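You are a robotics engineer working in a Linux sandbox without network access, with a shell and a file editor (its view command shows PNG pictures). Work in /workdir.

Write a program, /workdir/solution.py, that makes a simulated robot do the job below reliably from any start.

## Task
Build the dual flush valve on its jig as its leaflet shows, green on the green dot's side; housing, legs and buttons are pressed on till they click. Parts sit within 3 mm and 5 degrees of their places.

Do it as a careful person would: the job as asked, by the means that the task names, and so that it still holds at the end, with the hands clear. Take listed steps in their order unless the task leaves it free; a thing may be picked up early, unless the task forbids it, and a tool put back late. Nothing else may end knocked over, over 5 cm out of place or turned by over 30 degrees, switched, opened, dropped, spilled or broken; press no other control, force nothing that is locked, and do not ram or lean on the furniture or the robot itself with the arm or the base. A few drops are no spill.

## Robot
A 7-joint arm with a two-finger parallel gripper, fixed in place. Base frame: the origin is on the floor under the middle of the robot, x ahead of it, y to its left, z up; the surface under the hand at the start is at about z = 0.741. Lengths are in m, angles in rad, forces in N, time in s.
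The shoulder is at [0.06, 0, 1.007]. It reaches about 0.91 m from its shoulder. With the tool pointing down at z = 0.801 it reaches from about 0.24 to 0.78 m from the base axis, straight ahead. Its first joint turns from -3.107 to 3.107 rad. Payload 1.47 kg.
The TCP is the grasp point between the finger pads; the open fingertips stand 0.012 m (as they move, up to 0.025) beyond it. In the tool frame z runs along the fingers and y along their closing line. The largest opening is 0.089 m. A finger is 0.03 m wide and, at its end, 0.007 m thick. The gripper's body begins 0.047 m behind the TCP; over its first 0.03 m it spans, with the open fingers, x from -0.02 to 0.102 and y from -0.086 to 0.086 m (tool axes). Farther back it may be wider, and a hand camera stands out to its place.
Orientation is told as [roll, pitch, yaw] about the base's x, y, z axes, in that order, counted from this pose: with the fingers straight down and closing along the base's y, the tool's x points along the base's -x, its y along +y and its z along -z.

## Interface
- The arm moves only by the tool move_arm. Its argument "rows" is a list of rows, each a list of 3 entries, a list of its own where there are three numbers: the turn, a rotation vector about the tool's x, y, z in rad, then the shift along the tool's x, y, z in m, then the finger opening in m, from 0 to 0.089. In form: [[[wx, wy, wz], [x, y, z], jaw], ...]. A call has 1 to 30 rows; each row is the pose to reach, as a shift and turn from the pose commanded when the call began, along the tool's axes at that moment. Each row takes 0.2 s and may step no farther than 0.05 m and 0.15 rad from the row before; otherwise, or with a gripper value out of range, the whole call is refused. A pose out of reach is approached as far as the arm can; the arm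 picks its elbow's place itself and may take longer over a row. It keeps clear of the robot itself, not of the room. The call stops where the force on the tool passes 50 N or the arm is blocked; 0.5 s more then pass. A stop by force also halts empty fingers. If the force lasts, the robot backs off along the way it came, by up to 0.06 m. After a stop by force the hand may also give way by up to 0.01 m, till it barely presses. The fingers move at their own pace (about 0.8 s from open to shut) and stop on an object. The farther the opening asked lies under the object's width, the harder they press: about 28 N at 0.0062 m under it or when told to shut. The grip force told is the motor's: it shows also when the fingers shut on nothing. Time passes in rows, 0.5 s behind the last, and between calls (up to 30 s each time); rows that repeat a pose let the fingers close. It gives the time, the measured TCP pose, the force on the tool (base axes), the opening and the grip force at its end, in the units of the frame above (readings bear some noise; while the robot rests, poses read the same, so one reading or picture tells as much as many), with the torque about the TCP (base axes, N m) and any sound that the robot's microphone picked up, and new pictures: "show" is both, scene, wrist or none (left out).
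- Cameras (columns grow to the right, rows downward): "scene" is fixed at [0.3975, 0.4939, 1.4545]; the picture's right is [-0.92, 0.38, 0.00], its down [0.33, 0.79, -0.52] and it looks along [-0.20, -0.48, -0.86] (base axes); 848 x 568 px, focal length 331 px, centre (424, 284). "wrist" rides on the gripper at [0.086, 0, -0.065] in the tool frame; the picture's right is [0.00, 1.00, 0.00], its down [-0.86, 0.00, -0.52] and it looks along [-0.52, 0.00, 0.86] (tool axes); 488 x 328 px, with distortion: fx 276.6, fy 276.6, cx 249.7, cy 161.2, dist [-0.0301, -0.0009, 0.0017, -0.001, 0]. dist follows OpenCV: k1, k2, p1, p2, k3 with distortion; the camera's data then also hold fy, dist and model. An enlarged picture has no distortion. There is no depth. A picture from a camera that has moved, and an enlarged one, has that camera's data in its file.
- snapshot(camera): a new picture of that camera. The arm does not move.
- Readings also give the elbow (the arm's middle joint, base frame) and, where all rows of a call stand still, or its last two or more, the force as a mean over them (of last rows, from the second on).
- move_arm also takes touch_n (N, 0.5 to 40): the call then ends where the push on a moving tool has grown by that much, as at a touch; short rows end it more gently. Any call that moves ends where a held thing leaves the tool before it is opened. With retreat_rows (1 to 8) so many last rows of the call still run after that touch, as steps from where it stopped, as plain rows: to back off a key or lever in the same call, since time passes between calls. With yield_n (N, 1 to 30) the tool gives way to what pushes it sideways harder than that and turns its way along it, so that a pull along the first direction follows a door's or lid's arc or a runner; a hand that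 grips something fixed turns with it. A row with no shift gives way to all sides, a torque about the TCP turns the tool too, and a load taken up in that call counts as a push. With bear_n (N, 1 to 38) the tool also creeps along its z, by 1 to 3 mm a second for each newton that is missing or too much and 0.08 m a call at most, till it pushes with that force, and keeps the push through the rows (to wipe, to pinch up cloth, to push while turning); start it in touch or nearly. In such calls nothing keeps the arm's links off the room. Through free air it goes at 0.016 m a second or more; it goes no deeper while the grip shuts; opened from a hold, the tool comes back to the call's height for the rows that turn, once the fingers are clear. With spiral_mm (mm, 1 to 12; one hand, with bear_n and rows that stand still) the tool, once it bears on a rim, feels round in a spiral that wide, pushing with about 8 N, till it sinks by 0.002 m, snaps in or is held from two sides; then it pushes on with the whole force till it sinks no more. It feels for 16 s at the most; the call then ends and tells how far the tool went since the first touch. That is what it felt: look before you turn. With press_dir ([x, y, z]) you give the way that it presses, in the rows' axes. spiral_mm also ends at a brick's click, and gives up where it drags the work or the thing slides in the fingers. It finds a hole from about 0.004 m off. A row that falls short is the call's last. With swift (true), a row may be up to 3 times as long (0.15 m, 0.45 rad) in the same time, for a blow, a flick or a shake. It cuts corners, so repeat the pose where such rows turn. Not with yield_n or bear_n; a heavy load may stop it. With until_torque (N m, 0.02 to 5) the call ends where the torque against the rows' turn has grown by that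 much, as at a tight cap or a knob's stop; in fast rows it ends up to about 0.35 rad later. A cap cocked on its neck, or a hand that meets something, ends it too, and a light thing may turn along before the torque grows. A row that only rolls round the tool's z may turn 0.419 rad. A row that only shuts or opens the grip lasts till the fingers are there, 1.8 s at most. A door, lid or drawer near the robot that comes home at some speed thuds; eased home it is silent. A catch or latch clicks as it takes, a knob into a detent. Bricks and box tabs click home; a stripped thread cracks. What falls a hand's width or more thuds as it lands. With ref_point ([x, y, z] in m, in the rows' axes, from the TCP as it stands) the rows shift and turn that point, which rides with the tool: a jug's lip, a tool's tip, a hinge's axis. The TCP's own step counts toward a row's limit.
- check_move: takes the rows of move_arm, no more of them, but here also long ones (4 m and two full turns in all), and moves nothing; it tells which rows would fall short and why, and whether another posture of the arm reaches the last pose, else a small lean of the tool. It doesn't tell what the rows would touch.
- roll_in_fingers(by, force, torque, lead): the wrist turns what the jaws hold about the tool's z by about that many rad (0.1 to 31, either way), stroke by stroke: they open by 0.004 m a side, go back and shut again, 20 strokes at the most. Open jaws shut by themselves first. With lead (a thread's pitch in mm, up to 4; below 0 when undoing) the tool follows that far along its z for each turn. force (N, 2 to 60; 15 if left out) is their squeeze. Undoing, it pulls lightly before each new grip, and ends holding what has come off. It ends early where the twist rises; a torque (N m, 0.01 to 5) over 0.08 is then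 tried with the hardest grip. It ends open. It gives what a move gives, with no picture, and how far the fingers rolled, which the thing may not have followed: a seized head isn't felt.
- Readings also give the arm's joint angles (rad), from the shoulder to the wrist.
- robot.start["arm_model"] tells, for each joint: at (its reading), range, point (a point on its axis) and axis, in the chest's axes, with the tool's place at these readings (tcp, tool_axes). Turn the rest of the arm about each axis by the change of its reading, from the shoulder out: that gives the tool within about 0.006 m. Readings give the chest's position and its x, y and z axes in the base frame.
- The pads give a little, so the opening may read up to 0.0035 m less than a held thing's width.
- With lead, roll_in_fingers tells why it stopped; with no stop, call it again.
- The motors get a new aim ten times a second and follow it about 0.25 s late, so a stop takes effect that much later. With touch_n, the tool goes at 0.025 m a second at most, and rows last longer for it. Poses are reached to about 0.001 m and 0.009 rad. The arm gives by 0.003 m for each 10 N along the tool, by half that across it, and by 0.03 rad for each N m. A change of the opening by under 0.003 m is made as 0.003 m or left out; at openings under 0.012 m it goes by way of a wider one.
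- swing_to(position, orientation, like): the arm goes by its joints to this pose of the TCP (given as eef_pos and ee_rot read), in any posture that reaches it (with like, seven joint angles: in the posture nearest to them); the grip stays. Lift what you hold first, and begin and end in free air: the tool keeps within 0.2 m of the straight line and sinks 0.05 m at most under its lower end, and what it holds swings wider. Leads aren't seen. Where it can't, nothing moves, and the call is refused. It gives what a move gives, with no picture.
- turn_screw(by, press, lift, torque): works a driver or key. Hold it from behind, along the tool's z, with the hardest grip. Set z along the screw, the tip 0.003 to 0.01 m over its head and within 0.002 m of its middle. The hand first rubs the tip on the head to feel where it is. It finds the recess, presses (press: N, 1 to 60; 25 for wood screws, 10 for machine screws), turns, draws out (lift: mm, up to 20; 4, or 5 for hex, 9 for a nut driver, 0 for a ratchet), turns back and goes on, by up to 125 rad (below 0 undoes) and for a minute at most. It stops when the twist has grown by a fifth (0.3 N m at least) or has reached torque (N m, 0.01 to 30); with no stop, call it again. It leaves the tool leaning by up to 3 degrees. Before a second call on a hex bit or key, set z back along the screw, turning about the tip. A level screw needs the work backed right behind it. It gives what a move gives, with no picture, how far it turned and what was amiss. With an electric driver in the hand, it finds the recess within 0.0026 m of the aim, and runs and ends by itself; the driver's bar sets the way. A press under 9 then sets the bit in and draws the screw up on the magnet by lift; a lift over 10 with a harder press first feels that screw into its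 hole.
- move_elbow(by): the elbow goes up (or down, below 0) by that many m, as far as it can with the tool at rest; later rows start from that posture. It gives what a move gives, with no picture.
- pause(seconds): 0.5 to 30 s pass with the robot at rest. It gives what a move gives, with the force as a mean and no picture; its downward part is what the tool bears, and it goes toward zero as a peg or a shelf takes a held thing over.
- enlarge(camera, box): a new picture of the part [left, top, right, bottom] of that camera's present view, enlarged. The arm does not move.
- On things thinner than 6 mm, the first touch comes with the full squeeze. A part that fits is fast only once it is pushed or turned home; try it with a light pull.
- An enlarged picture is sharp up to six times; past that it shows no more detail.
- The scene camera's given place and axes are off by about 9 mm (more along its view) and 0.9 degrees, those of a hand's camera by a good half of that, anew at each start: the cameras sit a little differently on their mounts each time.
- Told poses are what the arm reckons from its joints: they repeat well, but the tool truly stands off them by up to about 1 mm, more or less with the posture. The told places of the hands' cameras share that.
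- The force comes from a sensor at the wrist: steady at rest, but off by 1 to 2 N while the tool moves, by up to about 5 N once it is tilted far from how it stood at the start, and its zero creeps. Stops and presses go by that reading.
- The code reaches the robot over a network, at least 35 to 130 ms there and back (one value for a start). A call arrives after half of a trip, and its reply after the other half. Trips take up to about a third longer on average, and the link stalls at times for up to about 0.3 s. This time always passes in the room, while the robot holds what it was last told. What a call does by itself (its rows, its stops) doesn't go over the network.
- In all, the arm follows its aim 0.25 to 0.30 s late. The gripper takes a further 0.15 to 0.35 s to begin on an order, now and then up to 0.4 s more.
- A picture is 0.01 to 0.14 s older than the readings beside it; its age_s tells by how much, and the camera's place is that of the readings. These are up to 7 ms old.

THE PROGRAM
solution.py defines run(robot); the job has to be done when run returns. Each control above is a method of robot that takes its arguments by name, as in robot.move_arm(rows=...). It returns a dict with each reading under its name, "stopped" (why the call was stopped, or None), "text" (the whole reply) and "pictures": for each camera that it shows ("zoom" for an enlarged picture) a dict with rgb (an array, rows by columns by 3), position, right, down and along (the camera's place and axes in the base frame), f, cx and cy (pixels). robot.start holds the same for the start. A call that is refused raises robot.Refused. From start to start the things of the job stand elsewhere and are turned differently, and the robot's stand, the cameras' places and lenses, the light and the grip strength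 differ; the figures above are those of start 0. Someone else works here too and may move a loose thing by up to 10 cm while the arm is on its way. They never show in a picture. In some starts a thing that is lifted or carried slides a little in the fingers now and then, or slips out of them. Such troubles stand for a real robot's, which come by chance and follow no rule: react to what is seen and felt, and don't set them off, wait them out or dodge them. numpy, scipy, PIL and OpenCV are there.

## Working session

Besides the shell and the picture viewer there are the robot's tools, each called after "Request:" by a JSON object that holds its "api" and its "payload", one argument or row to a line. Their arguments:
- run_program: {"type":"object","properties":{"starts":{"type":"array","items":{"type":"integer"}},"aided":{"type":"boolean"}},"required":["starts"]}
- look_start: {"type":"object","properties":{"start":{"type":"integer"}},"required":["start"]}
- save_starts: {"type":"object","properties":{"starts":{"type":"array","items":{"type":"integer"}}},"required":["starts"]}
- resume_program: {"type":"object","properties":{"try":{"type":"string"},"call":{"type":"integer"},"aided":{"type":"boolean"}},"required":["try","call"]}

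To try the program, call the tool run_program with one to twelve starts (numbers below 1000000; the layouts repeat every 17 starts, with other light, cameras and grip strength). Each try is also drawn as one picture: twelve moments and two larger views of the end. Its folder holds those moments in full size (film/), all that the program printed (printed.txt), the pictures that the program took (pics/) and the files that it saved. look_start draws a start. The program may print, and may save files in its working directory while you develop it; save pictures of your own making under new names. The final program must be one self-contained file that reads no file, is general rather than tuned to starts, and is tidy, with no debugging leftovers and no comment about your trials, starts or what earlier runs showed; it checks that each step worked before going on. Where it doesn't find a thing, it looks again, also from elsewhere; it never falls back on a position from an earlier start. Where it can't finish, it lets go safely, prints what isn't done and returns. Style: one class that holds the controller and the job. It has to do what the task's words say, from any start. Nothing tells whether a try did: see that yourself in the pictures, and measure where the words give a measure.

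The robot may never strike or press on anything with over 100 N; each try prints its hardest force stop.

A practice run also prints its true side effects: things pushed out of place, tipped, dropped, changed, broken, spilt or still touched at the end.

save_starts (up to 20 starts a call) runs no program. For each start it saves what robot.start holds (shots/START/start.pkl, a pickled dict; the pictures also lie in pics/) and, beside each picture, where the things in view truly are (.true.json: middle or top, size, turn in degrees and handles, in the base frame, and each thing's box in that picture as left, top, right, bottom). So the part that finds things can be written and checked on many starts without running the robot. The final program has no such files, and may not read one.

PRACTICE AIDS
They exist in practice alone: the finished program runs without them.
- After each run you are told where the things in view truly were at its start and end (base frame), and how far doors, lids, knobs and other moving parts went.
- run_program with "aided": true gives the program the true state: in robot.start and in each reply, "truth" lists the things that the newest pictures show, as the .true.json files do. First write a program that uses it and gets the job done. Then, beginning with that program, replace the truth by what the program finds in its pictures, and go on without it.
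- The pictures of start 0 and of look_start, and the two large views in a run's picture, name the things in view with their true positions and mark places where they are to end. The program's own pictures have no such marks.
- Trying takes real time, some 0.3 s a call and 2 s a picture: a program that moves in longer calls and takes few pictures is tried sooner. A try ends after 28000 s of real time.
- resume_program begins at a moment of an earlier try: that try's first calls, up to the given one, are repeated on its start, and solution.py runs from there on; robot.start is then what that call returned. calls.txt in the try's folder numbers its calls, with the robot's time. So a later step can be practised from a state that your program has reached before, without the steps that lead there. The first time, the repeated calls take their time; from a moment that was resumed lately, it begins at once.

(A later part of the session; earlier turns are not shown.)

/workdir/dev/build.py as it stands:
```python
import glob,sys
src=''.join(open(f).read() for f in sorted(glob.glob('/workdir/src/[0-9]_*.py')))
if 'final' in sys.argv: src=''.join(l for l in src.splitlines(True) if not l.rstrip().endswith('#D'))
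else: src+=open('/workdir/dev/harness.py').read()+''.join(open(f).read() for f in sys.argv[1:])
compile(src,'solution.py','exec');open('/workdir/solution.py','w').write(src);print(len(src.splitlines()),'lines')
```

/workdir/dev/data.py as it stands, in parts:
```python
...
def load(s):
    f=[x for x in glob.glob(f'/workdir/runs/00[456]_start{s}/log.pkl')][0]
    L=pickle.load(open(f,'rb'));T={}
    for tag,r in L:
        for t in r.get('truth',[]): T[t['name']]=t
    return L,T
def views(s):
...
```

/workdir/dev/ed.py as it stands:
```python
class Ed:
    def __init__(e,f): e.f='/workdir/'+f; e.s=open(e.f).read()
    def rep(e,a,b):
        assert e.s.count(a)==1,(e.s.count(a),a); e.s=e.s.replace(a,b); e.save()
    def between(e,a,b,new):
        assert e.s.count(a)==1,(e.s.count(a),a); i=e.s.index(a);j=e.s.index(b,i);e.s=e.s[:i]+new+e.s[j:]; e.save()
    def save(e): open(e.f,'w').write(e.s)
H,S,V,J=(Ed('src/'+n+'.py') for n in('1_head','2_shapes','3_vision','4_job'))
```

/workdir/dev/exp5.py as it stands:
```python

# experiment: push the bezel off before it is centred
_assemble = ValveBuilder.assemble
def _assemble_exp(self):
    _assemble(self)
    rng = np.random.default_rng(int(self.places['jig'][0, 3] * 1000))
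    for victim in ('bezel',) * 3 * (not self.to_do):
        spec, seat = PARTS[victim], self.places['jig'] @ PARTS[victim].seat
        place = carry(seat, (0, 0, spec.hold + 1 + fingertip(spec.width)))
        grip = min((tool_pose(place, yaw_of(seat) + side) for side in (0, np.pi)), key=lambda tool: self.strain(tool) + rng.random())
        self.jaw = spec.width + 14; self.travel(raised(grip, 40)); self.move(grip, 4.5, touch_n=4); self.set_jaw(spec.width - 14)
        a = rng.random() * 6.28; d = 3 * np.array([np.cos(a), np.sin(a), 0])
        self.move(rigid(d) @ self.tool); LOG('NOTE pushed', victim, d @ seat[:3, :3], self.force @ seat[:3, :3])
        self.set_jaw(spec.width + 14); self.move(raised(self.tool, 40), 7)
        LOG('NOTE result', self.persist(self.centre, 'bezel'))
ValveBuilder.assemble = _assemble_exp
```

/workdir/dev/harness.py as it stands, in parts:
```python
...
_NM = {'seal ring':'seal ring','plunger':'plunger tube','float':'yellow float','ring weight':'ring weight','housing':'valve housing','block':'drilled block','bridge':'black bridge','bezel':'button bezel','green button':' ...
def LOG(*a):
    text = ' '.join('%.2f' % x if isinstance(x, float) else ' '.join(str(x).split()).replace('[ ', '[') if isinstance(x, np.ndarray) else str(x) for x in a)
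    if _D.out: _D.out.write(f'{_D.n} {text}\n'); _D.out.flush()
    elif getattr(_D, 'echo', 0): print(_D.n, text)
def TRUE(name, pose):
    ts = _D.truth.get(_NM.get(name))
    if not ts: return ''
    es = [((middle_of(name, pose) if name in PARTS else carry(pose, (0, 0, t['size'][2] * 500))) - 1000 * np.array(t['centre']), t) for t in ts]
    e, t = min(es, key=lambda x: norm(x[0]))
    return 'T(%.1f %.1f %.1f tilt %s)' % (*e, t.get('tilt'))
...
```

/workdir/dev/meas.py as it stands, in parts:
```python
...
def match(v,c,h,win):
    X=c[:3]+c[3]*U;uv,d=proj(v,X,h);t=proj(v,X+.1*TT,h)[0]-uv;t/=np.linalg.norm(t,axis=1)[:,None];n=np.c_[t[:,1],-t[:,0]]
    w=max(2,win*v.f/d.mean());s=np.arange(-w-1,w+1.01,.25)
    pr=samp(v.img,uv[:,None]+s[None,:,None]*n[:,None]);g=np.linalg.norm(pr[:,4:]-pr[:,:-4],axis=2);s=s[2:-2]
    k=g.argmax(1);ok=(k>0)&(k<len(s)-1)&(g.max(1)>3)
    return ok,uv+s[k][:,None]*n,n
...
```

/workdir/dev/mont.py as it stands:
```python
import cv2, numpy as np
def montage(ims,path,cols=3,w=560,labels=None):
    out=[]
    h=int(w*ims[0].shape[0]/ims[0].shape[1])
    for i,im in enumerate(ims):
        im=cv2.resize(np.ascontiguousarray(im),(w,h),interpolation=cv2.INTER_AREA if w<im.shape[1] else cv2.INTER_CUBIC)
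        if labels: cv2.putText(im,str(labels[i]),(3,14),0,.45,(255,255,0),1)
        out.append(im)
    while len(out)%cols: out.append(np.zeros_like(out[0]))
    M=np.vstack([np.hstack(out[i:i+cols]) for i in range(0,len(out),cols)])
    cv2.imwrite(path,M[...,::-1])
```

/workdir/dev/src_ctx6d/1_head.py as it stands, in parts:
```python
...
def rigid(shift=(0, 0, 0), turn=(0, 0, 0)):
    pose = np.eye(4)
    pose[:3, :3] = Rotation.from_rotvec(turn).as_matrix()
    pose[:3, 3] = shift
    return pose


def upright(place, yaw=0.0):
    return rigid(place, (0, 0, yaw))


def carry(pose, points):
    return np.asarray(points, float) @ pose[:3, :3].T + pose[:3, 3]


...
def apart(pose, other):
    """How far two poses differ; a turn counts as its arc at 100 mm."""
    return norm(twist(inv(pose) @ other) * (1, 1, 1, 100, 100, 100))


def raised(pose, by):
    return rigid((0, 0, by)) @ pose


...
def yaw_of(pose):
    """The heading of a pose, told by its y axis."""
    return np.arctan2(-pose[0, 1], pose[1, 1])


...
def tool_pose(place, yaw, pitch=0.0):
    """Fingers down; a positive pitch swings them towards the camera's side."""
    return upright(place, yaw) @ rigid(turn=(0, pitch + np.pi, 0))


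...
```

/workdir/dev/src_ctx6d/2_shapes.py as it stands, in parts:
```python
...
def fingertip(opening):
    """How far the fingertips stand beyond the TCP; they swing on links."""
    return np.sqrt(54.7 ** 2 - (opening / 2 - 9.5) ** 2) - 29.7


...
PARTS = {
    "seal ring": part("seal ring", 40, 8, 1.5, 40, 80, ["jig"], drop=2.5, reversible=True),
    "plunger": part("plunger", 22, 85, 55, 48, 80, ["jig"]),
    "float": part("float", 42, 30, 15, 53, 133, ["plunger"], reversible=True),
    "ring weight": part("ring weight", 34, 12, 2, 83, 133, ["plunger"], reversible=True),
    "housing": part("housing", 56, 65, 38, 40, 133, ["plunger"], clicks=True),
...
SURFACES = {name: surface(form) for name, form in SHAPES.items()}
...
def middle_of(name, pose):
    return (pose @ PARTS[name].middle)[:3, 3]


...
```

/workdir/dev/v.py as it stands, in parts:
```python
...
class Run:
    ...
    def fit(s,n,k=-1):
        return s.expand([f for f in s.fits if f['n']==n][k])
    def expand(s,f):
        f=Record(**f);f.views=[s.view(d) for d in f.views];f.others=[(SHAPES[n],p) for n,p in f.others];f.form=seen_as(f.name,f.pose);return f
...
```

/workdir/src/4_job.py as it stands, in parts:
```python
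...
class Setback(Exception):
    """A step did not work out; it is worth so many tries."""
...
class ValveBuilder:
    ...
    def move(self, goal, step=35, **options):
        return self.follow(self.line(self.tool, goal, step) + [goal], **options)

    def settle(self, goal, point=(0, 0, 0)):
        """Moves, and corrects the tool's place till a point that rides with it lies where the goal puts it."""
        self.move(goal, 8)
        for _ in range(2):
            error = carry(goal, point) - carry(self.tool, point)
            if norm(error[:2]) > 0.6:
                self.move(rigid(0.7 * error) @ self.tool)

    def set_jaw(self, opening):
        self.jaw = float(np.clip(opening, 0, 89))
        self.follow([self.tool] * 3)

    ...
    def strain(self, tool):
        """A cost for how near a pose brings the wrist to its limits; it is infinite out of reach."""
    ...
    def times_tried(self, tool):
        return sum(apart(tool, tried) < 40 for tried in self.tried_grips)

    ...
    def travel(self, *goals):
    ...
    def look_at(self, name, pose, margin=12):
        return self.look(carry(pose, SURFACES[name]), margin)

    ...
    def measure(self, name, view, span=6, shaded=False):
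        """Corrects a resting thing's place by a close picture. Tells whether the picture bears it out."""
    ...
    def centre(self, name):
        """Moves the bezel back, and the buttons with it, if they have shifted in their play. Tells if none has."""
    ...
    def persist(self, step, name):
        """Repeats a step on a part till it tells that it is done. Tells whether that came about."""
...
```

Request:
{"api": "run_program", "payload": {
  "starts": [55,56,57,58,59,60],
  "aided": true
}}

```text
start 55: the program ran to its end; ended at 696 s after 395 calls; force stops 0; side effects: none; picture: runs/023_start55/film.png
truly, at the start (base frame, m): seal ring middle [0.136, 0.359, 0.738], turned 134.0 degrees; plunger tube middle [0.237, 0.467, 0.777], turned -84.0 degrees; yellow float middle [0.17, 0.602, 0.749], turned -60.0 degrees; ring weight middle [0.062, 0.571, 0.74], turned 141.0 degrees; black bridge middle [0.459, 0.186, 0.742], turned -163.0 degrees; green push rod middle [0.596, 0.286, 0.775], turned -39.0 degrees; blue push rod middle [0.632, 0.257, 0.775], turned -39.0 degrees; button bezel middle [0.283, 0.244, 0.74], turned -86.0 degrees; valve housing middle [0.099, 0.435, 0.766], turned 60.0 degrees; bridge leg middle [0.524, 0.344, 0.802], turned -39.0 degrees; bridge leg middle [0.56, 0.315, 0.802], turned -39.0 degrees; large flush button middle [0.474, 0.08, 0.746], turned 125.0 degrees; small flush button middle [0.593, 0.466, 0.746], turned 135.0 degrees; leaflet middle [0.364, 0.646, 0.867], turned -42.0 degrees; valve base middle [0.373, 0.385, 0.774], turned -43.0 degrees; bench vice screw bar middle [0.642, 0.441, 0.9], turned to 0.0 degrees (shut 0.0, open 200.0)
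truly, at the end (base frame, m): plunger tube middle [0.374, 0.385, 0.825], turned -102.0 degrees; black bridge middle [0.373, 0.384, 0.887], turned -43.0 degrees; button bezel middle [0.373, 0.385, 0.902], turned -42.0 degrees; valve housing middle [0.373, 0.385, 0.807], turned 20.0 degrees; bridge leg middle [0.342, 0.414, 0.837], turned -27.0 degrees; bridge leg middle [0.405, 0.356, 0.837], turned 152.0 degrees; large flush button middle [0.36, 0.397, 0.914], turned 167.0 degrees; small flush button middle [0.386, 0.372, 0.914], turned -139.0 degrees; valve base middle [0.373, 0.385, 0.774], turned -43.0 degrees; bench vice screw bar middle [0.642, 0.441, 0.9], turned to 0.0 degrees (shut 0.0, open 200.0); leaflet middle [0.364, 0.646, 0.867], turned -42.0 degrees; bench vice jaw middle [0.693, 0.496, 0.924], slid to 0.0 (shut 0.0, open 0.08); drilled block middle [0.578, 0.3, 0.745], turned -39.0 degrees
truly, parts that move: bench vice screw bar turns from 0 (shut) to 200 (open) degrees: 0 at the start, 0 to 0 on the way, 0 at the end; bench vice jaw slides from 0 (shut) to 80 (open) mm: 0 at the start, 0 to 0 on the way, 0 at the end; brown spares box right front ear turns from 90 (shut) to 0 (open) degrees: -0 at the start, -0 to -0 on the way, -0 at the end; brown spares box right side turns from 90 (shut) to 0 (open) degrees: -0 at the start, -0 to -0 on the way, -0 at the end; brown spares box right back ear turns from 90 (shut) to 0 (open) degrees: 0 at the start, 0 to 0 on the way, 0 at the end
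the bezel or a button stood off its place
the bezel or a button stood off its place
the bezel or a button stood off its place
the bezel or a button stood off its place
the bezel or a button stood off its place
The valve is built.

start 56: the program ran to its end; ended at 700 s after 403 calls; force stops 0; side effects: none; picture: runs/023_start56/film.png
truly, at the start (base frame, m): seal ring middle [0.309, 0.291, 0.734], turned -146.0 degrees; plunger tube middle [0.259, 0.506, 0.773], turned -123.0 degrees; yellow float middle [0.261, 0.421, 0.745], turned -149.0 degrees; ring weight middle [0.362, 0.481, 0.736], turned -152.0 degrees; black bridge middle [0.374, 0.205, 0.738], turned 65.0 degrees; green push rod middle [0.67, 0.261, 0.772], turned -54.0 degrees; blue push rod middle [0.697, 0.224, 0.772], turned -54.0 degrees; button bezel middle [0.524, 0.137, 0.737], turned -70.0 degrees; valve housing middle [0.315, 0.571, 0.763], turned 88.0 degrees; bridge leg middle [0.616, 0.336, 0.798], turned -54.0 degrees; bridge leg middle [0.643, 0.299, 0.798], turned -54.0 degrees; large flush button middle [0.449, 0.071, 0.742], turned -33.0 degrees; small flush button middle [0.661, 0.151, 0.742], turned 33.0 degrees; valve base middle [0.44, 0.384, 0.77], turned -48.0 degrees; bench vice screw bar middle [0.713, 0.416, 0.896], turned to 0.0 degrees (shut 0.0, open 200.0); drilled block middle [0.657, 0.28, 0.742], turned -54.0 degrees
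truly, at the end (base frame, m): black bridge middle [0.441, 0.384, 0.883], turned -48.0 degrees; button bezel middle [0.44, 0.385, 0.898], turned -48.0 degrees; valve housing middle [0.44, 0.384, 0.803], turned 62.0 degrees; bridge leg middle [0.411, 0.416, 0.833], turned -47.0 degrees; large flush button middle [0.429, 0.398, 0.91], turned -10.0 degrees; small flush button middle [0.453, 0.371, 0.91], turned -123.0 degrees; valve base middle [0.44, 0.384, 0.77], turned -48.0 degrees; bench vice screw bar middle [0.713, 0.416, 0.896], turned to 0.0 degrees (shut 0.0, open 200.0); leaflet middle [0.51, 0.627, 0.863], turned -48.0 degrees; bench vice jaw middle [0.768, 0.466, 0.92], slid to 0.0 (shut 0.0, open 0.08); drilled block middle [0.657, 0.28, 0.742], turned -54.0 degrees
truly, parts that move: bench vice screw bar turns from 0 (shut) to 200 (open) degrees: 0 at the start, 0 to 0 on the way, 0 at the end; bench vice jaw slides from 0 (shut) to 80 (open) mm: 0 at the start, 0 to 0 on the way, 0 at the end; brown spares box right side turns from 90 (shut) to 0 (open) degrees: -0 at the start, -0 to -0 on the way, -0 at the end
the bezel or a button stood off its place
the bezel or a button stood off its place
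the bezel or a button stood off its place
the bezel or a button stood off its place
the bezel or a button stood off its place
The valve is built.

start 57: the program ran to its end; ended at 776 s after 450 calls; force stops 0; side effects: none; picture: runs/023_start57/film.png
truly, at the start (base frame, m): seal ring middle [0.578, 0.254, 0.748], turned -9.0 degrees; plunger tube middle [0.564, 0.325, 0.787], turned 88.0 degrees; yellow float middle [0.467, 0.443, 0.759], turned 140.0 degrees; ring weight middle [0.326, 0.385, 0.75], turned -165.0 degrees; black bridge middle [0.454, -0.071, 0.752], turned -151.0 degrees; green push rod middle [0.622, -0.119, 0.786], turned -106.0 degrees; blue push rod middle [0.609, -0.164, 0.786], turned -106.0 degrees; button bezel middle [0.362, 0.148, 0.751], turned -143.0 degrees; valve housing middle [0.333, 0.305, 0.777], turned -53.0 degrees; bridge leg middle [0.646, -0.031, 0.812], turned -106.0 degrees; bridge leg middle [0.634, -0.075, 0.812], turned -106.0 degrees; large flush button middle [0.349, 0.027, 0.756], turned -9.0 degrees; small flush button middle [0.405, -0.212, 0.756], turned 37.0 degrees; flow meter middle [0.56, -0.38, 0.786], turned -86.0 degrees; valve insert middle [0.504, -0.384, 0.767], turned -86.0 degrees; drilled block middle [0.628, -0.097, 0.756], turned -106.0 degrees
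truly, at the end (base frame, m): plunger tube middle [0.537, 0.096, 0.835], turned 54.0 degrees; black bridge middle [0.537, 0.095, 0.897], turned -86.0 degrees; button bezel middle [0.537, 0.097, 0.912], turned -86.0 degrees; valve housing middle [0.537, 0.096, 0.817], turned -93.0 degrees; bridge leg middle [0.535, 0.139, 0.847], turned 79.0 degrees; bridge leg middle [0.54, 0.053, 0.847], turned -102.0 degrees; large flush button middle [0.536, 0.113, 0.924], turned 1.0 degrees; small flush button middle [0.538, 0.078, 0.924], turned -117.0 degrees; valve base middle [0.537, 0.096, 0.784], turned -86.0 degrees; bench vice screw bar middle [0.77, -0.05, 0.91], turned to 0.0 degrees (shut 0.0, open 200.0); leaflet middle [0.744, 0.228, 0.877], turned -87.0 degrees; bench vice jaw middle [0.844, -0.045, 0.934], slid to 0.0 (shut 0.0, open 0.08); drilled block middle [0.628, -0.097, 0.756], turned -106.0 degrees
truly, parts that move: bench vice screw bar turns from 0 (shut) to 200 (open) degrees: 0 at the start, 0 to 0 on the way, 0 at the end; bench vice jaw slides from 0 (shut) to 80 (open) mm: 0 at the start, 0 to 0 on the way, 0 at the end; brown spares box right back ear turns from 90 (shut) to 0 (open) degrees: 0 at the start, 0 to 0 on the way, 0 at the end; brown spares box right side turns from 90 (shut) to 0 (open) degrees: -0 at the start, -0 to -0 on the way, -0 at the end; brown spares box right front ear turns from 90 (shut) to 0 (open) degrees: -0 at the start, -0 to -0 on the way, -0 at the end; brown spares box inner wall turns from 90 (shut) to 0 (open) degrees: 0 at the start, 0 to 0 on the way, 0 at the end; brown spares box right lid wing turns from 90 (shut) to 0 (open) degrees: 0 at the start, 0 to 0 on the way, 0 at the end
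the float slipped out of the fingers
the bezel or a button stood off its place
the bezel or a button stood off its place
the bezel or a button stood off its place
the bezel or a button stood off its place
the bezel or a button stood off its place
the bezel or a button stood off its place
The valve is built.

start 58: the program ran to its end; ended at 679 s after 396 calls; force stops 0; side effects: none; picture: runs/023_start58/film.png
truly, at the start (base frame, m): seal ring middle [0.419, 0.292, 0.749], turned 8.0 degrees; plunger tube middle [0.258, 0.678, 0.787], turned 4.0 degrees; yellow float middle [0.313, 0.57, 0.76], turned 121.0 degrees; ring weight middle [0.435, 0.573, 0.751], turned -38.0 degrees; black bridge middle [0.544, 0.294, 0.753], turned -129.0 degrees; green push rod middle [0.697, 0.318, 0.786], turned -30.0 degrees; blue push rod middle [0.737, 0.295, 0.786], turned -30.0 degrees; button bezel middle [0.593, 0.19, 0.751], turned -27.0 degrees; valve housing middle [0.346, 0.474, 0.777], turned -31.0 degrees; bridge leg middle [0.617, 0.364, 0.813], turned -30.0 degrees; bridge leg middle [0.657, 0.341, 0.813], turned -30.0 degrees; large flush button middle [0.68, 0.125, 0.757], turned -73.0 degrees; small flush button middle [0.645, 0.241, 0.757], turned 88.0 degrees; valve base middle [0.507, 0.432, 0.785], turned -45.0 degrees
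truly, at the end (base frame, m): plunger tube middle [0.507, 0.432, 0.835], turned -31.0 degrees; black bridge middle [0.507, 0.433, 0.898], turned -45.0 degrees; button bezel middle [0.507, 0.433, 0.912], turned -45.0 degrees; valve housing middle [0.507, 0.432, 0.817], turned -49.0 degrees; bridge leg middle [0.477, 0.463, 0.848], turned -14.0 degrees; bridge leg middle [0.537, 0.401, 0.848], turned -15.0 degrees; large flush button middle [0.494, 0.445, 0.925], turned -32.0 degrees; small flush button middle [0.519, 0.42, 0.925], turned -69.0 degrees; valve base middle [0.507, 0.432, 0.785], turned -45.0 degrees; bench vice screw bar middle [0.778, 0.475, 0.911], turned to 0.0 degrees (shut 0.0, open 200.0); leaflet middle [0.541, 0.693, 0.877], turned -47.0 degrees; drilled block middle [0.677, 0.329, 0.756], turned -30.0 degrees; bench vice jaw middle [0.831, 0.527, 0.935], slid to 0.0 (shut 0.0, open 0.08)
truly, parts that move: bench vice screw bar turns from 0 (shut) to 200 (open) degrees: 0 at the start, 0 to 0 on the way, 0 at the end; bench vice jaw slides from 0 (shut) to 80 (open) mm: 0 at the start, 0 to 0 on the way, 0 at the end; brown spares box right side turns from 90 (shut) to 0 (open) degrees: -0 at the start, -0 to -0 on the way, -0 at the end; brown spares box right back ear turns from 90 (shut) to 0 (open) degrees: 0 at the start, 0 to 0 on the way, 0 at the end; brown spares box right front ear turns from 90 (shut) to 0 (open) degrees: -0 at the start, -0 to -0 on the way, -0 at the end
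the housing did not click
the blue button does not seem to sit right
the bezel or a button stood off its place
the bezel or a button stood off its place
The valve is built.

start 59: the program ran to its end; ended at 712 s after 416 calls; force stops 0; side effects: none; picture: runs/023_start59/film.png
truly, at the start (base frame, m): seal ring middle [0.302, 0.451, 0.749], turned -57.0 degrees; plunger tube middle [0.292, 0.634, 0.787], turned -99.0 degrees; yellow float middle [0.226, 0.416, 0.76], turned -59.0 degrees; ring weight middle [0.231, 0.514, 0.751], turned -164.0 degrees; black bridge middle [0.52, 0.238, 0.753], turned -152.0 degrees; green push rod middle [0.58, 0.4, 0.786], turned -55.0 degrees; blue push rod middle [0.606, 0.362, 0.786], turned -55.0 degrees; button bezel middle [0.409, 0.332, 0.751], turned -131.0 degrees; valve housing middle [0.166, 0.561, 0.777], turned 164.0 degrees; bridge leg middle [0.527, 0.476, 0.813], turned -55.0 degrees; bridge leg middle [0.553, 0.438, 0.813], turned -55.0 degrees; large flush button middle [0.421, 0.252, 0.757], turned 72.0 degrees; small flush button middle [0.73, 0.429, 0.757], turned 94.0 degrees; valve base middle [0.397, 0.537, 0.785], turned -43.0 degrees; drilled block middle [0.566, 0.419, 0.756], turned -55.0 degrees; bench vice screw bar middle [0.666, 0.59, 0.911], turned to 0.0 degrees (shut 0.0, open 200.0)
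truly, at the end (base frame, m): plunger tube middle [0.397, 0.537, 0.835], turned -123.0 degrees; black bridge middle [0.396, 0.537, 0.898], turned -43.0 degrees; button bezel middle [0.396, 0.539, 0.913], turned -44.0 degrees; valve housing middle [0.397, 0.537, 0.817], turned 131.0 degrees; bridge leg middle [0.366, 0.566, 0.848], turned 122.0 degrees; bridge leg middle [0.428, 0.508, 0.848], turned -43.0 degrees; large flush button middle [0.382, 0.551, 0.925], turned -108.0 degrees; small flush button middle [0.409, 0.527, 0.925], turned -26.0 degrees; valve base middle [0.397, 0.537, 0.785], turned -43.0 degrees; bench vice screw bar middle [0.666, 0.59, 0.911], turned to 0.0 degrees (shut 0.0, open 200.0); leaflet middle [0.403, 0.804, 0.877], turned -40.0 degrees; drilled block middle [0.566, 0.419, 0.756], turned -55.0 degrees; bench vice jaw middle [0.717, 0.645, 0.935], slid to 0.0 (shut 0.0, open 0.08)
truly, parts that move: bench vice screw bar turns from 0 (shut) to 200 (open) degrees: 0 at the start, 0 to 0 on the way, 0 at the end; bench vice jaw slides from 0 (shut) to 80 (open) mm: 0 at the start, 0 to 0 on the way, 0 at the end; brown spares box right side turns from 90 (shut) to 0 (open) degrees: -0 at the start, -0 to -0 on the way, -0 at the end; brown spares box right front ear turns from 90 (shut) to 0 (open) degrees: -0 at the start, -0 to -0 on the way, -0 at the end
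the bezel or a button stood off its place
the bezel or a button stood off its place
the bezel or a button stood off its place
the bezel or a button stood off its place
the bezel or a button stood off its place
The valve is built.

start 60: the program ran to its end; ended at 723 s after 385 calls; force stops 0; side effects: none; picture: runs/023_start60/film.png
truly, at the start (base frame, m): seal ring middle [0.185, 0.276, 0.747], turned -71.0 degrees; plunger tube middle [0.139, 0.548, 0.786], turned 148.0 degrees; yellow float middle [0.21, 0.608, 0.758], turned -1.0 degrees; ring weight middle [0.34, 0.215, 0.749], turned -165.0 degrees; black bridge middle [0.487, 0.268, 0.751], turned -131.0 degrees; green push rod middle [0.584, 0.135, 0.785], turned -52.0 degrees; blue push rod middle [0.612, 0.099, 0.785], turned -52.0 degrees; button bezel middle [0.295, 0.291, 0.75], turned -148.0 degrees; valve housing middle [0.072, 0.404, 0.776], turned -96.0 degrees; bridge leg middle [0.528, 0.208, 0.811], turned -52.0 degrees; bridge leg middle [0.556, 0.172, 0.811], turned -52.0 degrees; large flush button middle [0.65, 0.204, 0.755], turned 59.0 degrees; small flush button middle [0.614, 0.323, 0.755], turned -117.0 degrees; drilled block middle [0.57, 0.154, 0.755], turned -52.0 degrees; valve insert middle [0.712, -0.022, 0.766], turned -45.0 degrees; flow meter middle [0.751, 0.018, 0.785], turned -45.0 degrees
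truly, at the end (base frame, m): black bridge middle [0.417, 0.359, 0.896], turned -45.0 degrees; button bezel middle [0.416, 0.36, 0.911], turned -45.0 degrees; valve housing middle [0.417, 0.359, 0.816], turned -136.0 degrees; bridge leg middle [0.387, 0.389, 0.846], turned 150.0 degrees; bridge leg middle [0.448, 0.328, 0.846], turned 151.0 degrees; large flush button middle [0.404, 0.372, 0.923], turned -90.0 degrees; small flush button middle [0.43, 0.346, 0.923], turned -102.0 degrees; valve base middle [0.417, 0.359, 0.783], turned -45.0 degrees; bench vice screw bar middle [0.688, 0.404, 0.909], turned to 0.0 degrees (shut 0.0, open 200.0); leaflet middle [0.438, 0.607, 0.876], turned -47.0 degrees; bench vice jaw middle [0.74, 0.457, 0.933], slid to 0.0 (shut 0.0, open 0.08); drilled block middle [0.57, 0.154, 0.755], turned -52.0 degrees
truly, parts that move: bench vice screw bar turns from 0 (shut) to 200 (open) degrees: 0 at the start, 0 to 0 on the way, 0 at the end; bench vice jaw slides from 0 (shut) to 80 (open) mm: 0 at the start, 0 to 0 on the way, 0 at the end; brown spares box right front ear turns from 90 (shut) to 0 (open) degrees: -0 at the start, -0 to -0 on the way, -0 at the end; brown spares box right side turns from 90 (shut) to 0 (open) degrees: -0 at the start, -0 to -0 on the way, -0 at the end; brown spares box right back ear turns from 90 (shut) to 0 (open) degrees: 0 at the start, 0 to 0 on the way, 0 at the end; brown spares box right lid wing turns from 90 (shut) to 0 (open) degrees: 0 at the start, 0 to 0 on the way, 0 at the end
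the housing did not click
the bezel or a button stood off its place
The valve is built.
```

```bash
cd /workdir/dev && cat > ce.py <<'E'
# centre() looks: measured vs true offsets (jig frame) and rod tilt
import sys,glob,pickle,os,re,core
from core import *
E={}
for d in sorted(sum((glob.glob(f'/workdir/runs/{a}*') for a in sys.argv[1:]),[])):
    C=pickle.load(open(d+'/log.pkl','rb'))['calls'];print(os.path.basename(d))
    def tr(n,name): return [t for t in C[n][2].get('truth') or [] if t['name']==name]
    b=[t for c in C for t in c[2].get('truth') or [] if t['name']=='valve base'][0]
    legs=[np.mean([t['centre'] for t in tr(n,'bridge leg')],0)*1e3 for n in range(len(C)) if len(tr(n,'bridge leg'))==2][-1]
    jig=upright(np.r_[(np.array(b['centre'][:2])*1e3+2*legs[:2])/3,b['foot_top_z'][0]*1e3],np.radians(b['yaw']));tag='nat '
    for l in open(d+'/log.txt'):
        if 'pushed' in l: tag='push'
        m=re.match(r'(\d+) NOTE centre (.*?) \[(.*?)\]',l)
        if not m: continue
        n=m[2];v=np.array(m[3].split(),float)[:2];t=tr(int(m[1]),core._NM[n])[0];e=(carry(inv(jig),np.array(t['centre'])*1e3)-middle_of(n,PARTS[n].seat))[:2]+(.5*(n=='bezel'),0)
        E.setdefault(n,[]).append(v-e)
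        print((tag if n=='bezel' else '')+' m(%4.1f %4.1f) t(%4.1f %4.1f)%.1f %d° |'%(*v,*e,norm(e),t['yaw']-b['yaw'] if n=='bezel' else t['tilt']),end='\n'*(n[0:2]=='bl'));tag='    '
for n,v in E.items(): print(n,np.mean(v,0),np.std(v,0))
E
python3 ce.py 023
```

```text
023_start55
nat  m( 0.9  1.3) t( 1.7  1.1)2.1 1° | m( 1.0  0.7) t( 0.8  0.4)0.9 0° | m( 2.7  0.5) t( 1.6  0.5)1.7 2° |
     m(-0.1  0.4) t( 0.3 -0.2)0.3 1° | m( 0.3  0.9) t( 0.8  0.4)0.9 0° | m( 2.6  0.1) t( 1.6  0.5)1.7 2° |
     m(-0.6  0.3) t(-0.4  0.5)0.7 0° | m( 0.3  0.9) t( 0.8  0.4)0.9 0° | m( 0.8  0.7) t( 0.2  0.5)0.6 1° |
push m(-0.7 -0.1) t(-1.2 -0.2)1.2 0° | m( 0.4  1.0) t( 0.8  0.4)0.9 0° | m(-0.4  0.1) t( 0.2  0.5)0.6 1° |
push m( 1.5 -0.9) t( 1.6 -1.7)2.3 0° | m( 2.0 -0.5) t( 1.5 -0.4)1.5 1° | m( 2.9 -1.0) t( 1.5 -0.9)1.8 2° |
     m(-0.3  0.3) t( 0.3 -0.2)0.3 1° | m(-0.1  0.7) t( 0.8  0.4)0.9 0° | m( 2.3 -0.9) t( 1.5 -0.9)1.8 2° |
     m(-0.3 -0.1) t(-0.5 -0.9)1.0 0° | m( 0.3  0.7) t( 0.1 -0.3)0.3 0° | m( 0.8 -0.3) t( 0.1 -0.9)0.9 0° |
push m( 1.4 -1.7) t( 1.6 -1.7)2.3 0° | m( 2.0 -1.6) t( 1.4 -1.8)2.3 2° | m( 2.6 -1.0) t( 1.5 -0.9)1.8 1° |
     m(-0.1  0.4) t( 0.3 -0.2)0.3 1° | m( 0.5  0.6) t( 0.1 -0.3)0.3 0° | m( 1.1 -1.1) t( 0.1 -0.9)0.9 2° |
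023_start56
nat  m(-0.8  1.0) t(-0.2  0.7)0.7 0° | m(-0.5  1.3) t( 0.2  1.2)1.2 0° | m(-0.2  0.2) t(-0.3  0.2)0.4 0° |
push m(-0.8 -1.8) t(-0.8 -1.5)1.7 0° | m(-1.1 -2.2) t(-1.0 -1.7)2.0 2° | m(-0.3 -1.9) t(-0.2 -1.2)1.2 2° |
     m(-0.9  0.2) t(-0.2  0.7)0.7 1° | m(-0.4 -0.4) t(-0.4 -1.0)1.0 1° | m(-0.5  0.0) t(-0.3  0.2)0.4 1° |
push m( 0.5 -1.8) t( 1.3 -2.1)2.5 0° | m( 2.5 -2.4) t( 1.8 -1.6)2.4 3° | m( 2.2 -2.1) t( 1.9 -1.8)2.6 3° |
     m( 1.3 -0.1) t( 1.9  0.1)1.9 0° | m( 2.4 -1.9) t( 1.8 -1.6)2.4 4° | m( 2.1 -1.5) t( 1.2 -1.1)1.6 3° |
     m(-0.1  0.3) t(-0.2  0.7)0.7 0° | m( 2.4 -1.5) t( 1.8 -1.6)2.4 4° | m( 2.1 -1.1) t( 1.8 -0.4)1.9 2° |
push m( 0.8  2.4) t( 0.4  2.8)2.8 0° | m( 2.1  1.5) t( 1.6  1.3)2.1 2° | m( 2.0  2.0) t( 1.7  2.4)3.0 2° |
     m(-0.3  0.4) t(-0.2  0.7)0.7 0° | m( 0.1  1.0) t( 0.2  1.2)1.2 1° | m( 0.1  1.2) t( 0.4  1.0)1.0 0° |
023_start57
nat  m(-1.6  1.5) t(-1.4  0.8)1.7 0° | m(-1.3  1.7) t(-1.0  1.0)1.4 1° | m(-0.0  1.8) t( 0.1  1.4)1.4 1° |
     m(-0.5 -0.0) t(-0.5 -0.3)0.6 0° | m(-0.5  1.1) t( 0.0  0.9)0.9 2° | m( 1.5  1.3) t( 1.1  0.3)1.1 2° |
push m( 1.2  2.7) t( 1.7  2.6)3.1 0° | m( 1.4  2.9) t( 1.1  1.9)2.1 2° | m( 2.6  3.1) t( 2.2  2.3)3.2 3° |
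     m( 0.7  0.0) t( 0.5 -0.3)0.6 -1° | m( 1.2  1.1) t( 1.0  0.9)1.3 1° | m( 1.6  0.8) t( 1.1  0.3)1.1 1° |
push m( 1.2 -1.4) t( 1.4 -1.4)2.0 0° | m( 2.8 -0.7) t( 1.9 -1.2)2.2 3° | m( 1.8 -0.6) t( 2.0 -0.7)2.1 1° |
     m( 0.5 -0.6) t( 1.4 -1.4)2.0 0° | m( 2.7  0.5) t( 1.9 -0.2)2.0 3° | m( 0.8 -0.3) t( 1.0 -0.7)1.2 1° |
     m( 0.4 -0.5) t( 0.4 -1.3)1.4 0° | m( 2.6  0.8) t( 2.0  0.8)2.2 3° | m( 0.6 -0.6) t( 1.0 -0.7)1.2 1° |
push m(-0.2 -1.3) t(-0.7 -2.3)2.4 0° | m( 1.9 -1.3) t( 0.8 -2.1)2.3 2° | m( 0.4 -0.8) t(-0.1 -1.6)1.6 1° |
     m(-0.1  0.3) t(-0.5 -0.3)0.6 0° | m( 1.7  0.8) t( 0.9 -0.1)1.0 2° | m( 0.2  0.1) t( 0.0 -0.6)0.6 0° |
023_start58
nat  m(-1.2  1.4) t(-0.9  1.4)1.7 -1° | m(-0.9  1.3) t(-0.4  1.4)1.5 0° | m(-0.1  0.7) t(-0.3  0.7)0.8 0° |
push m(-0.1  1.8) t(-0.2  2.1)2.1 0° | m(-0.2  1.1) t(-0.4  1.4)1.5 1° | m( 0.2  1.7) t( 0.4  1.4)1.5 1° |
push m(-1.3 -1.7) t(-0.2 -2.1)2.1 0° | m(-0.8 -2.0) t(-0.4 -1.4)1.5 2° |     m(-0.4 -2.5) t(-0.2 -2.1)2.1 0° | m(-0.4 -2.4) t(-0.4 -1.4)1.5 2° | m(-0.3 -2.7) t(-0.3 -2.1)2.1 2° |
     m(-1.1 -0.2) t(-0.9  0.0)0.9 -1° | m(-0.6 -0.5) t(-0.4  0.0)0.4 0° | m(-0.6 -1.0) t(-0.3 -0.7)0.8 1° |
push m(-1.4  2.2) t(-1.6  2.1)2.7 0° | m(-1.4  2.0) t(-1.1  2.1)2.4 1° | m(-0.8  1.7) t(-1.0  1.4)1.7 1° |
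     m(-0.3  0.7) t(-0.2  0.7)0.7 0° | m(-0.3  0.4) t(-0.4  0.0)0.4 0° | m(-0.2  0.1) t(-1.0  0.0)1.0 0° |
023_start59
nat  m(-0.1  1.1) t(-0.2  0.7)0.8 0° | m( 0.2  1.0) t(-0.4  0.6)0.7 0° | m( 0.5  1.1) t( 0.4  0.8)0.9 0° |
push m(-0.0  2.2) t(-0.1  2.1)2.1 0° | m( 0.5  2.0) t( 0.4  1.3)1.4 1° | m( 0.3  1.6) t( 0.4  0.8)0.9 0° |
     m(-0.6 -0.5) t(-0.2 -0.7)0.7 0° | m(-0.3  0.6) t(-0.4  0.6)0.7 0° | m( 0.1  0.1) t(-0.3  0.1)0.3 0° |
push m( 1.2 -1.9) t( 1.9 -1.5)2.4 0° | m( 2.2 -1.9) t( 1.7 -1.6)2.3 2° | m( 1.9 -1.7) t( 2.5 -1.4)2.8 2° |
     m( 0.4 -0.3) t( 0.5  0.0)0.5 0° | m( 0.7  0.5) t( 0.3 -0.1)0.3 1° | m( 0.4  0.0) t(-0.3  0.1)0.3 0° |
push m( 2.5  1.8) t( 1.3  2.1)2.5 0° | m( 3.9  1.2) t( 2.5  0.5)2.5 3° | m( 2.7  1.4) t( 1.8  0.7)2.0 1° |
     m( 3.5 -1.3) t(-1.0 -1.4)1.7 0° | m( 0.9 -1.1) t( 0.3 -1.5)1.5 2° | m(-0.7 -1.4) t(-0.4 -1.3)1.4 2° |
     m( 6.5  0.6) t(-1.6  0.8)1.8 -1° | m(-3.0  0.2) t(-2.5  0.0)2.5 4° | m(-2.7  0.2) t(-1.7  0.1)1.7 4° |
023_start60
nat  m(-0.8  1.2) t(-0.7  0.7)1.0 1° | m( 0.6  0.7) t( 0.6  0.0)0.6 0° | m( 0.7  1.5) t( 0.6  0.7)0.9 0° |
push m(-1.3 -0.7) t(-0.7 -0.7)1.0 0° | m( 0.0 -0.2) t(-0.1 -0.7)0.7 1° | m( 0.3 -0.2) t(-0.1  0.0)0.1 1° |
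push m(-0.9  2.6) t(-0.7  2.1)2.2 0° | m(-0.2  2.3) t( 0.6  1.4)1.5 1° | m(-0.1  2.3) t(-0.1  1.4)1.4 1° |
     m(-0.3  0.8) t(-0.7  0.7)1.0 0° | m(-0.8  1.5) t(-0.9  1.4)1.7 0° | m( 0.4  1.3) t( 0.6  0.7)0.9 0° |
push m(-1.3  0.0) t(-1.4  0.0)1.4 0° | m(-0.7  0.6) t(-0.9  0.0)0.9 0° | m( 0.2  0.7) t(-0.1  0.0)0.1 0° |
bezel [0.13 0.14] [1.44 0.39]
green button [0.14 0.25] [0.51 0.49]
blue button [0.24 0.12] [0.51 0.45]
```

```bash
cd /workdir/dev && python3 - <<'E'
from ed import *
J.between('''    def centre(self, name):
''','''    def persist(self, step, name):
''','''    def centre(self, name):
        """Moves the bezel back, and the buttons with it, if they have shifted in their play. Tells if none has."""
        spec, offsets = PARTS[name], []
        seats = {top: self.places["jig"] @ PARTS[top].seat for top in (name, "green button", "blue button")}
        place = carry(seats[name], (0, 0, spec.hold + 1 + fingertip(spec.width)))
        grip = min((tool_pose(place, yaw_of(seats[name]) + side) for side in (0, np.pi)),
                   key=lambda tool: self.strain(tool) + apart(tool, self.tool) / 100 + 5 * self.times_tried(tool))
        self.jaw = spec.width + 14
        self.travel(raised(grip, 60))
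        self.places.update(seats)
        for top, seat in seats.items():
            if not self.measure(top, self.look_at(top, seat), 3.5):
                self.tried_grips.append(grip)
                raise Setback(f"the {top} does not seem to sit right", tries=3)
            offsets.append((self.places[top] - seat)[:3, 3] * (1, 1, 0))
            LOG("NOTE centre", top, offsets[-1] @ seat[:3, :3], TRUE(top, seat))  #D
        if norm(offsets, axis=1).max() < 2.3:
            return True
        grip = rigid(offsets[0]) @ grip
        if self.move(grip, 4.5, touch_n=4):
            self.set_jaw(spec.width - 14)
            self.settle(rigid(-np.mean(offsets, axis=0)) @ raised(grip, (self.tool - grip)[2, 3]))
            LOG("  centred", self.opening, self.force @ seat[:3, :3], (self.tool - grip)[:3, 3] @ seat[:3, :3])  #D
            self.set_jaw(spec.width + 14)
        self.move(raised(self.tool, 60), 7)
        raise Setback(f"the {name} or a button stood off its place", tries=3)

''')
E
cat > t35.py <<'E'
# replay centre() measurements from the nominal seat
from v import *
import os,re,core
E={}
for d in sorted(glob.glob('/workdir/runs/023*')):
    r=Run(os.path.basename(d));N={int(l.split()[0]) for l in open(d+'/log.txt') if 'NOTE centre' in l}
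    for f in r.fits:
        if f['n']>=min(N):
            J=dict(f['others'])['jig'];f=r.expand(f);seat=J@PARTS[f.name].seat;v=f.views[0]
            turn=3.5/60*bool(f.form.lines);mid=upright(carry(seat,SURFACES[f.name].mean(0)),yaw_of(seat))
            g=fit([v],f.form,seat,(3.5,3.5,0,0,0,turn),(9,9,0,0,0,3*turn),mid,f.others)
            t=[np.array(t['centre'])*1e3 for t in r.calls[f.n][2]['truth'] if t['name']==core._NM[f.name]][0]
            E.setdefault(f.name,[]).append([*((middle_of(f.name,g.pose)-t)@J[:3,:2]),g.support])
for n,v in E.items(): v=np.array(v);print(n,len(v),v.mean(0),v.std(0),'max',np.abs(v[:,:2]).max(0),'support',np.sort(v[:,2])[:8])
E
python3 t35.py
```

```text
bezel 46 [ 0.21 -0.27  0.89] [0.51 0.31 0.04] max [1.61 0.87] support [0.8  0.81 0.81 0.82 0.83 0.84 0.84 0.85]
green button 46 [-0.02 -0.16  0.91] [0.5  0.41 0.05] max [1.33 1.23] support [0.77 0.78 0.8  0.81 0.81 0.82 0.82 0.86]
blue button 46 [-0.   -0.28  0.94] [0.5  0.41 0.03] max [1.07 0.96] support [0.81 0.85 0.92 0.92 0.92 0.92 0.93 0.93]
```

```bash
cd /workdir/dev && python3 mock1.py exp5.py 2>&1 | tail -2 | cut -c1-200; python3 build.py final && cp ../solution.py solution_024.py && cp -r ../src src_ctx7a && awk 'length>120' ../solution.py; grep -n "LOG\|#D\|_D\b" ../solution.py; python3 -m pyflakes ../solution.py 2>&1 | head
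```

```text
SETBACK; NOTE centre bezel; NOTE centre green button; NOTE centre blue button; NOTE pushed bezel; NOTE centre bezel; NOTE centre green button; NOTE centre blue button; NOTE result; NOTE pushed bezel; 
calls 309
1748 lines
python3.13: No module named pyflakes
```

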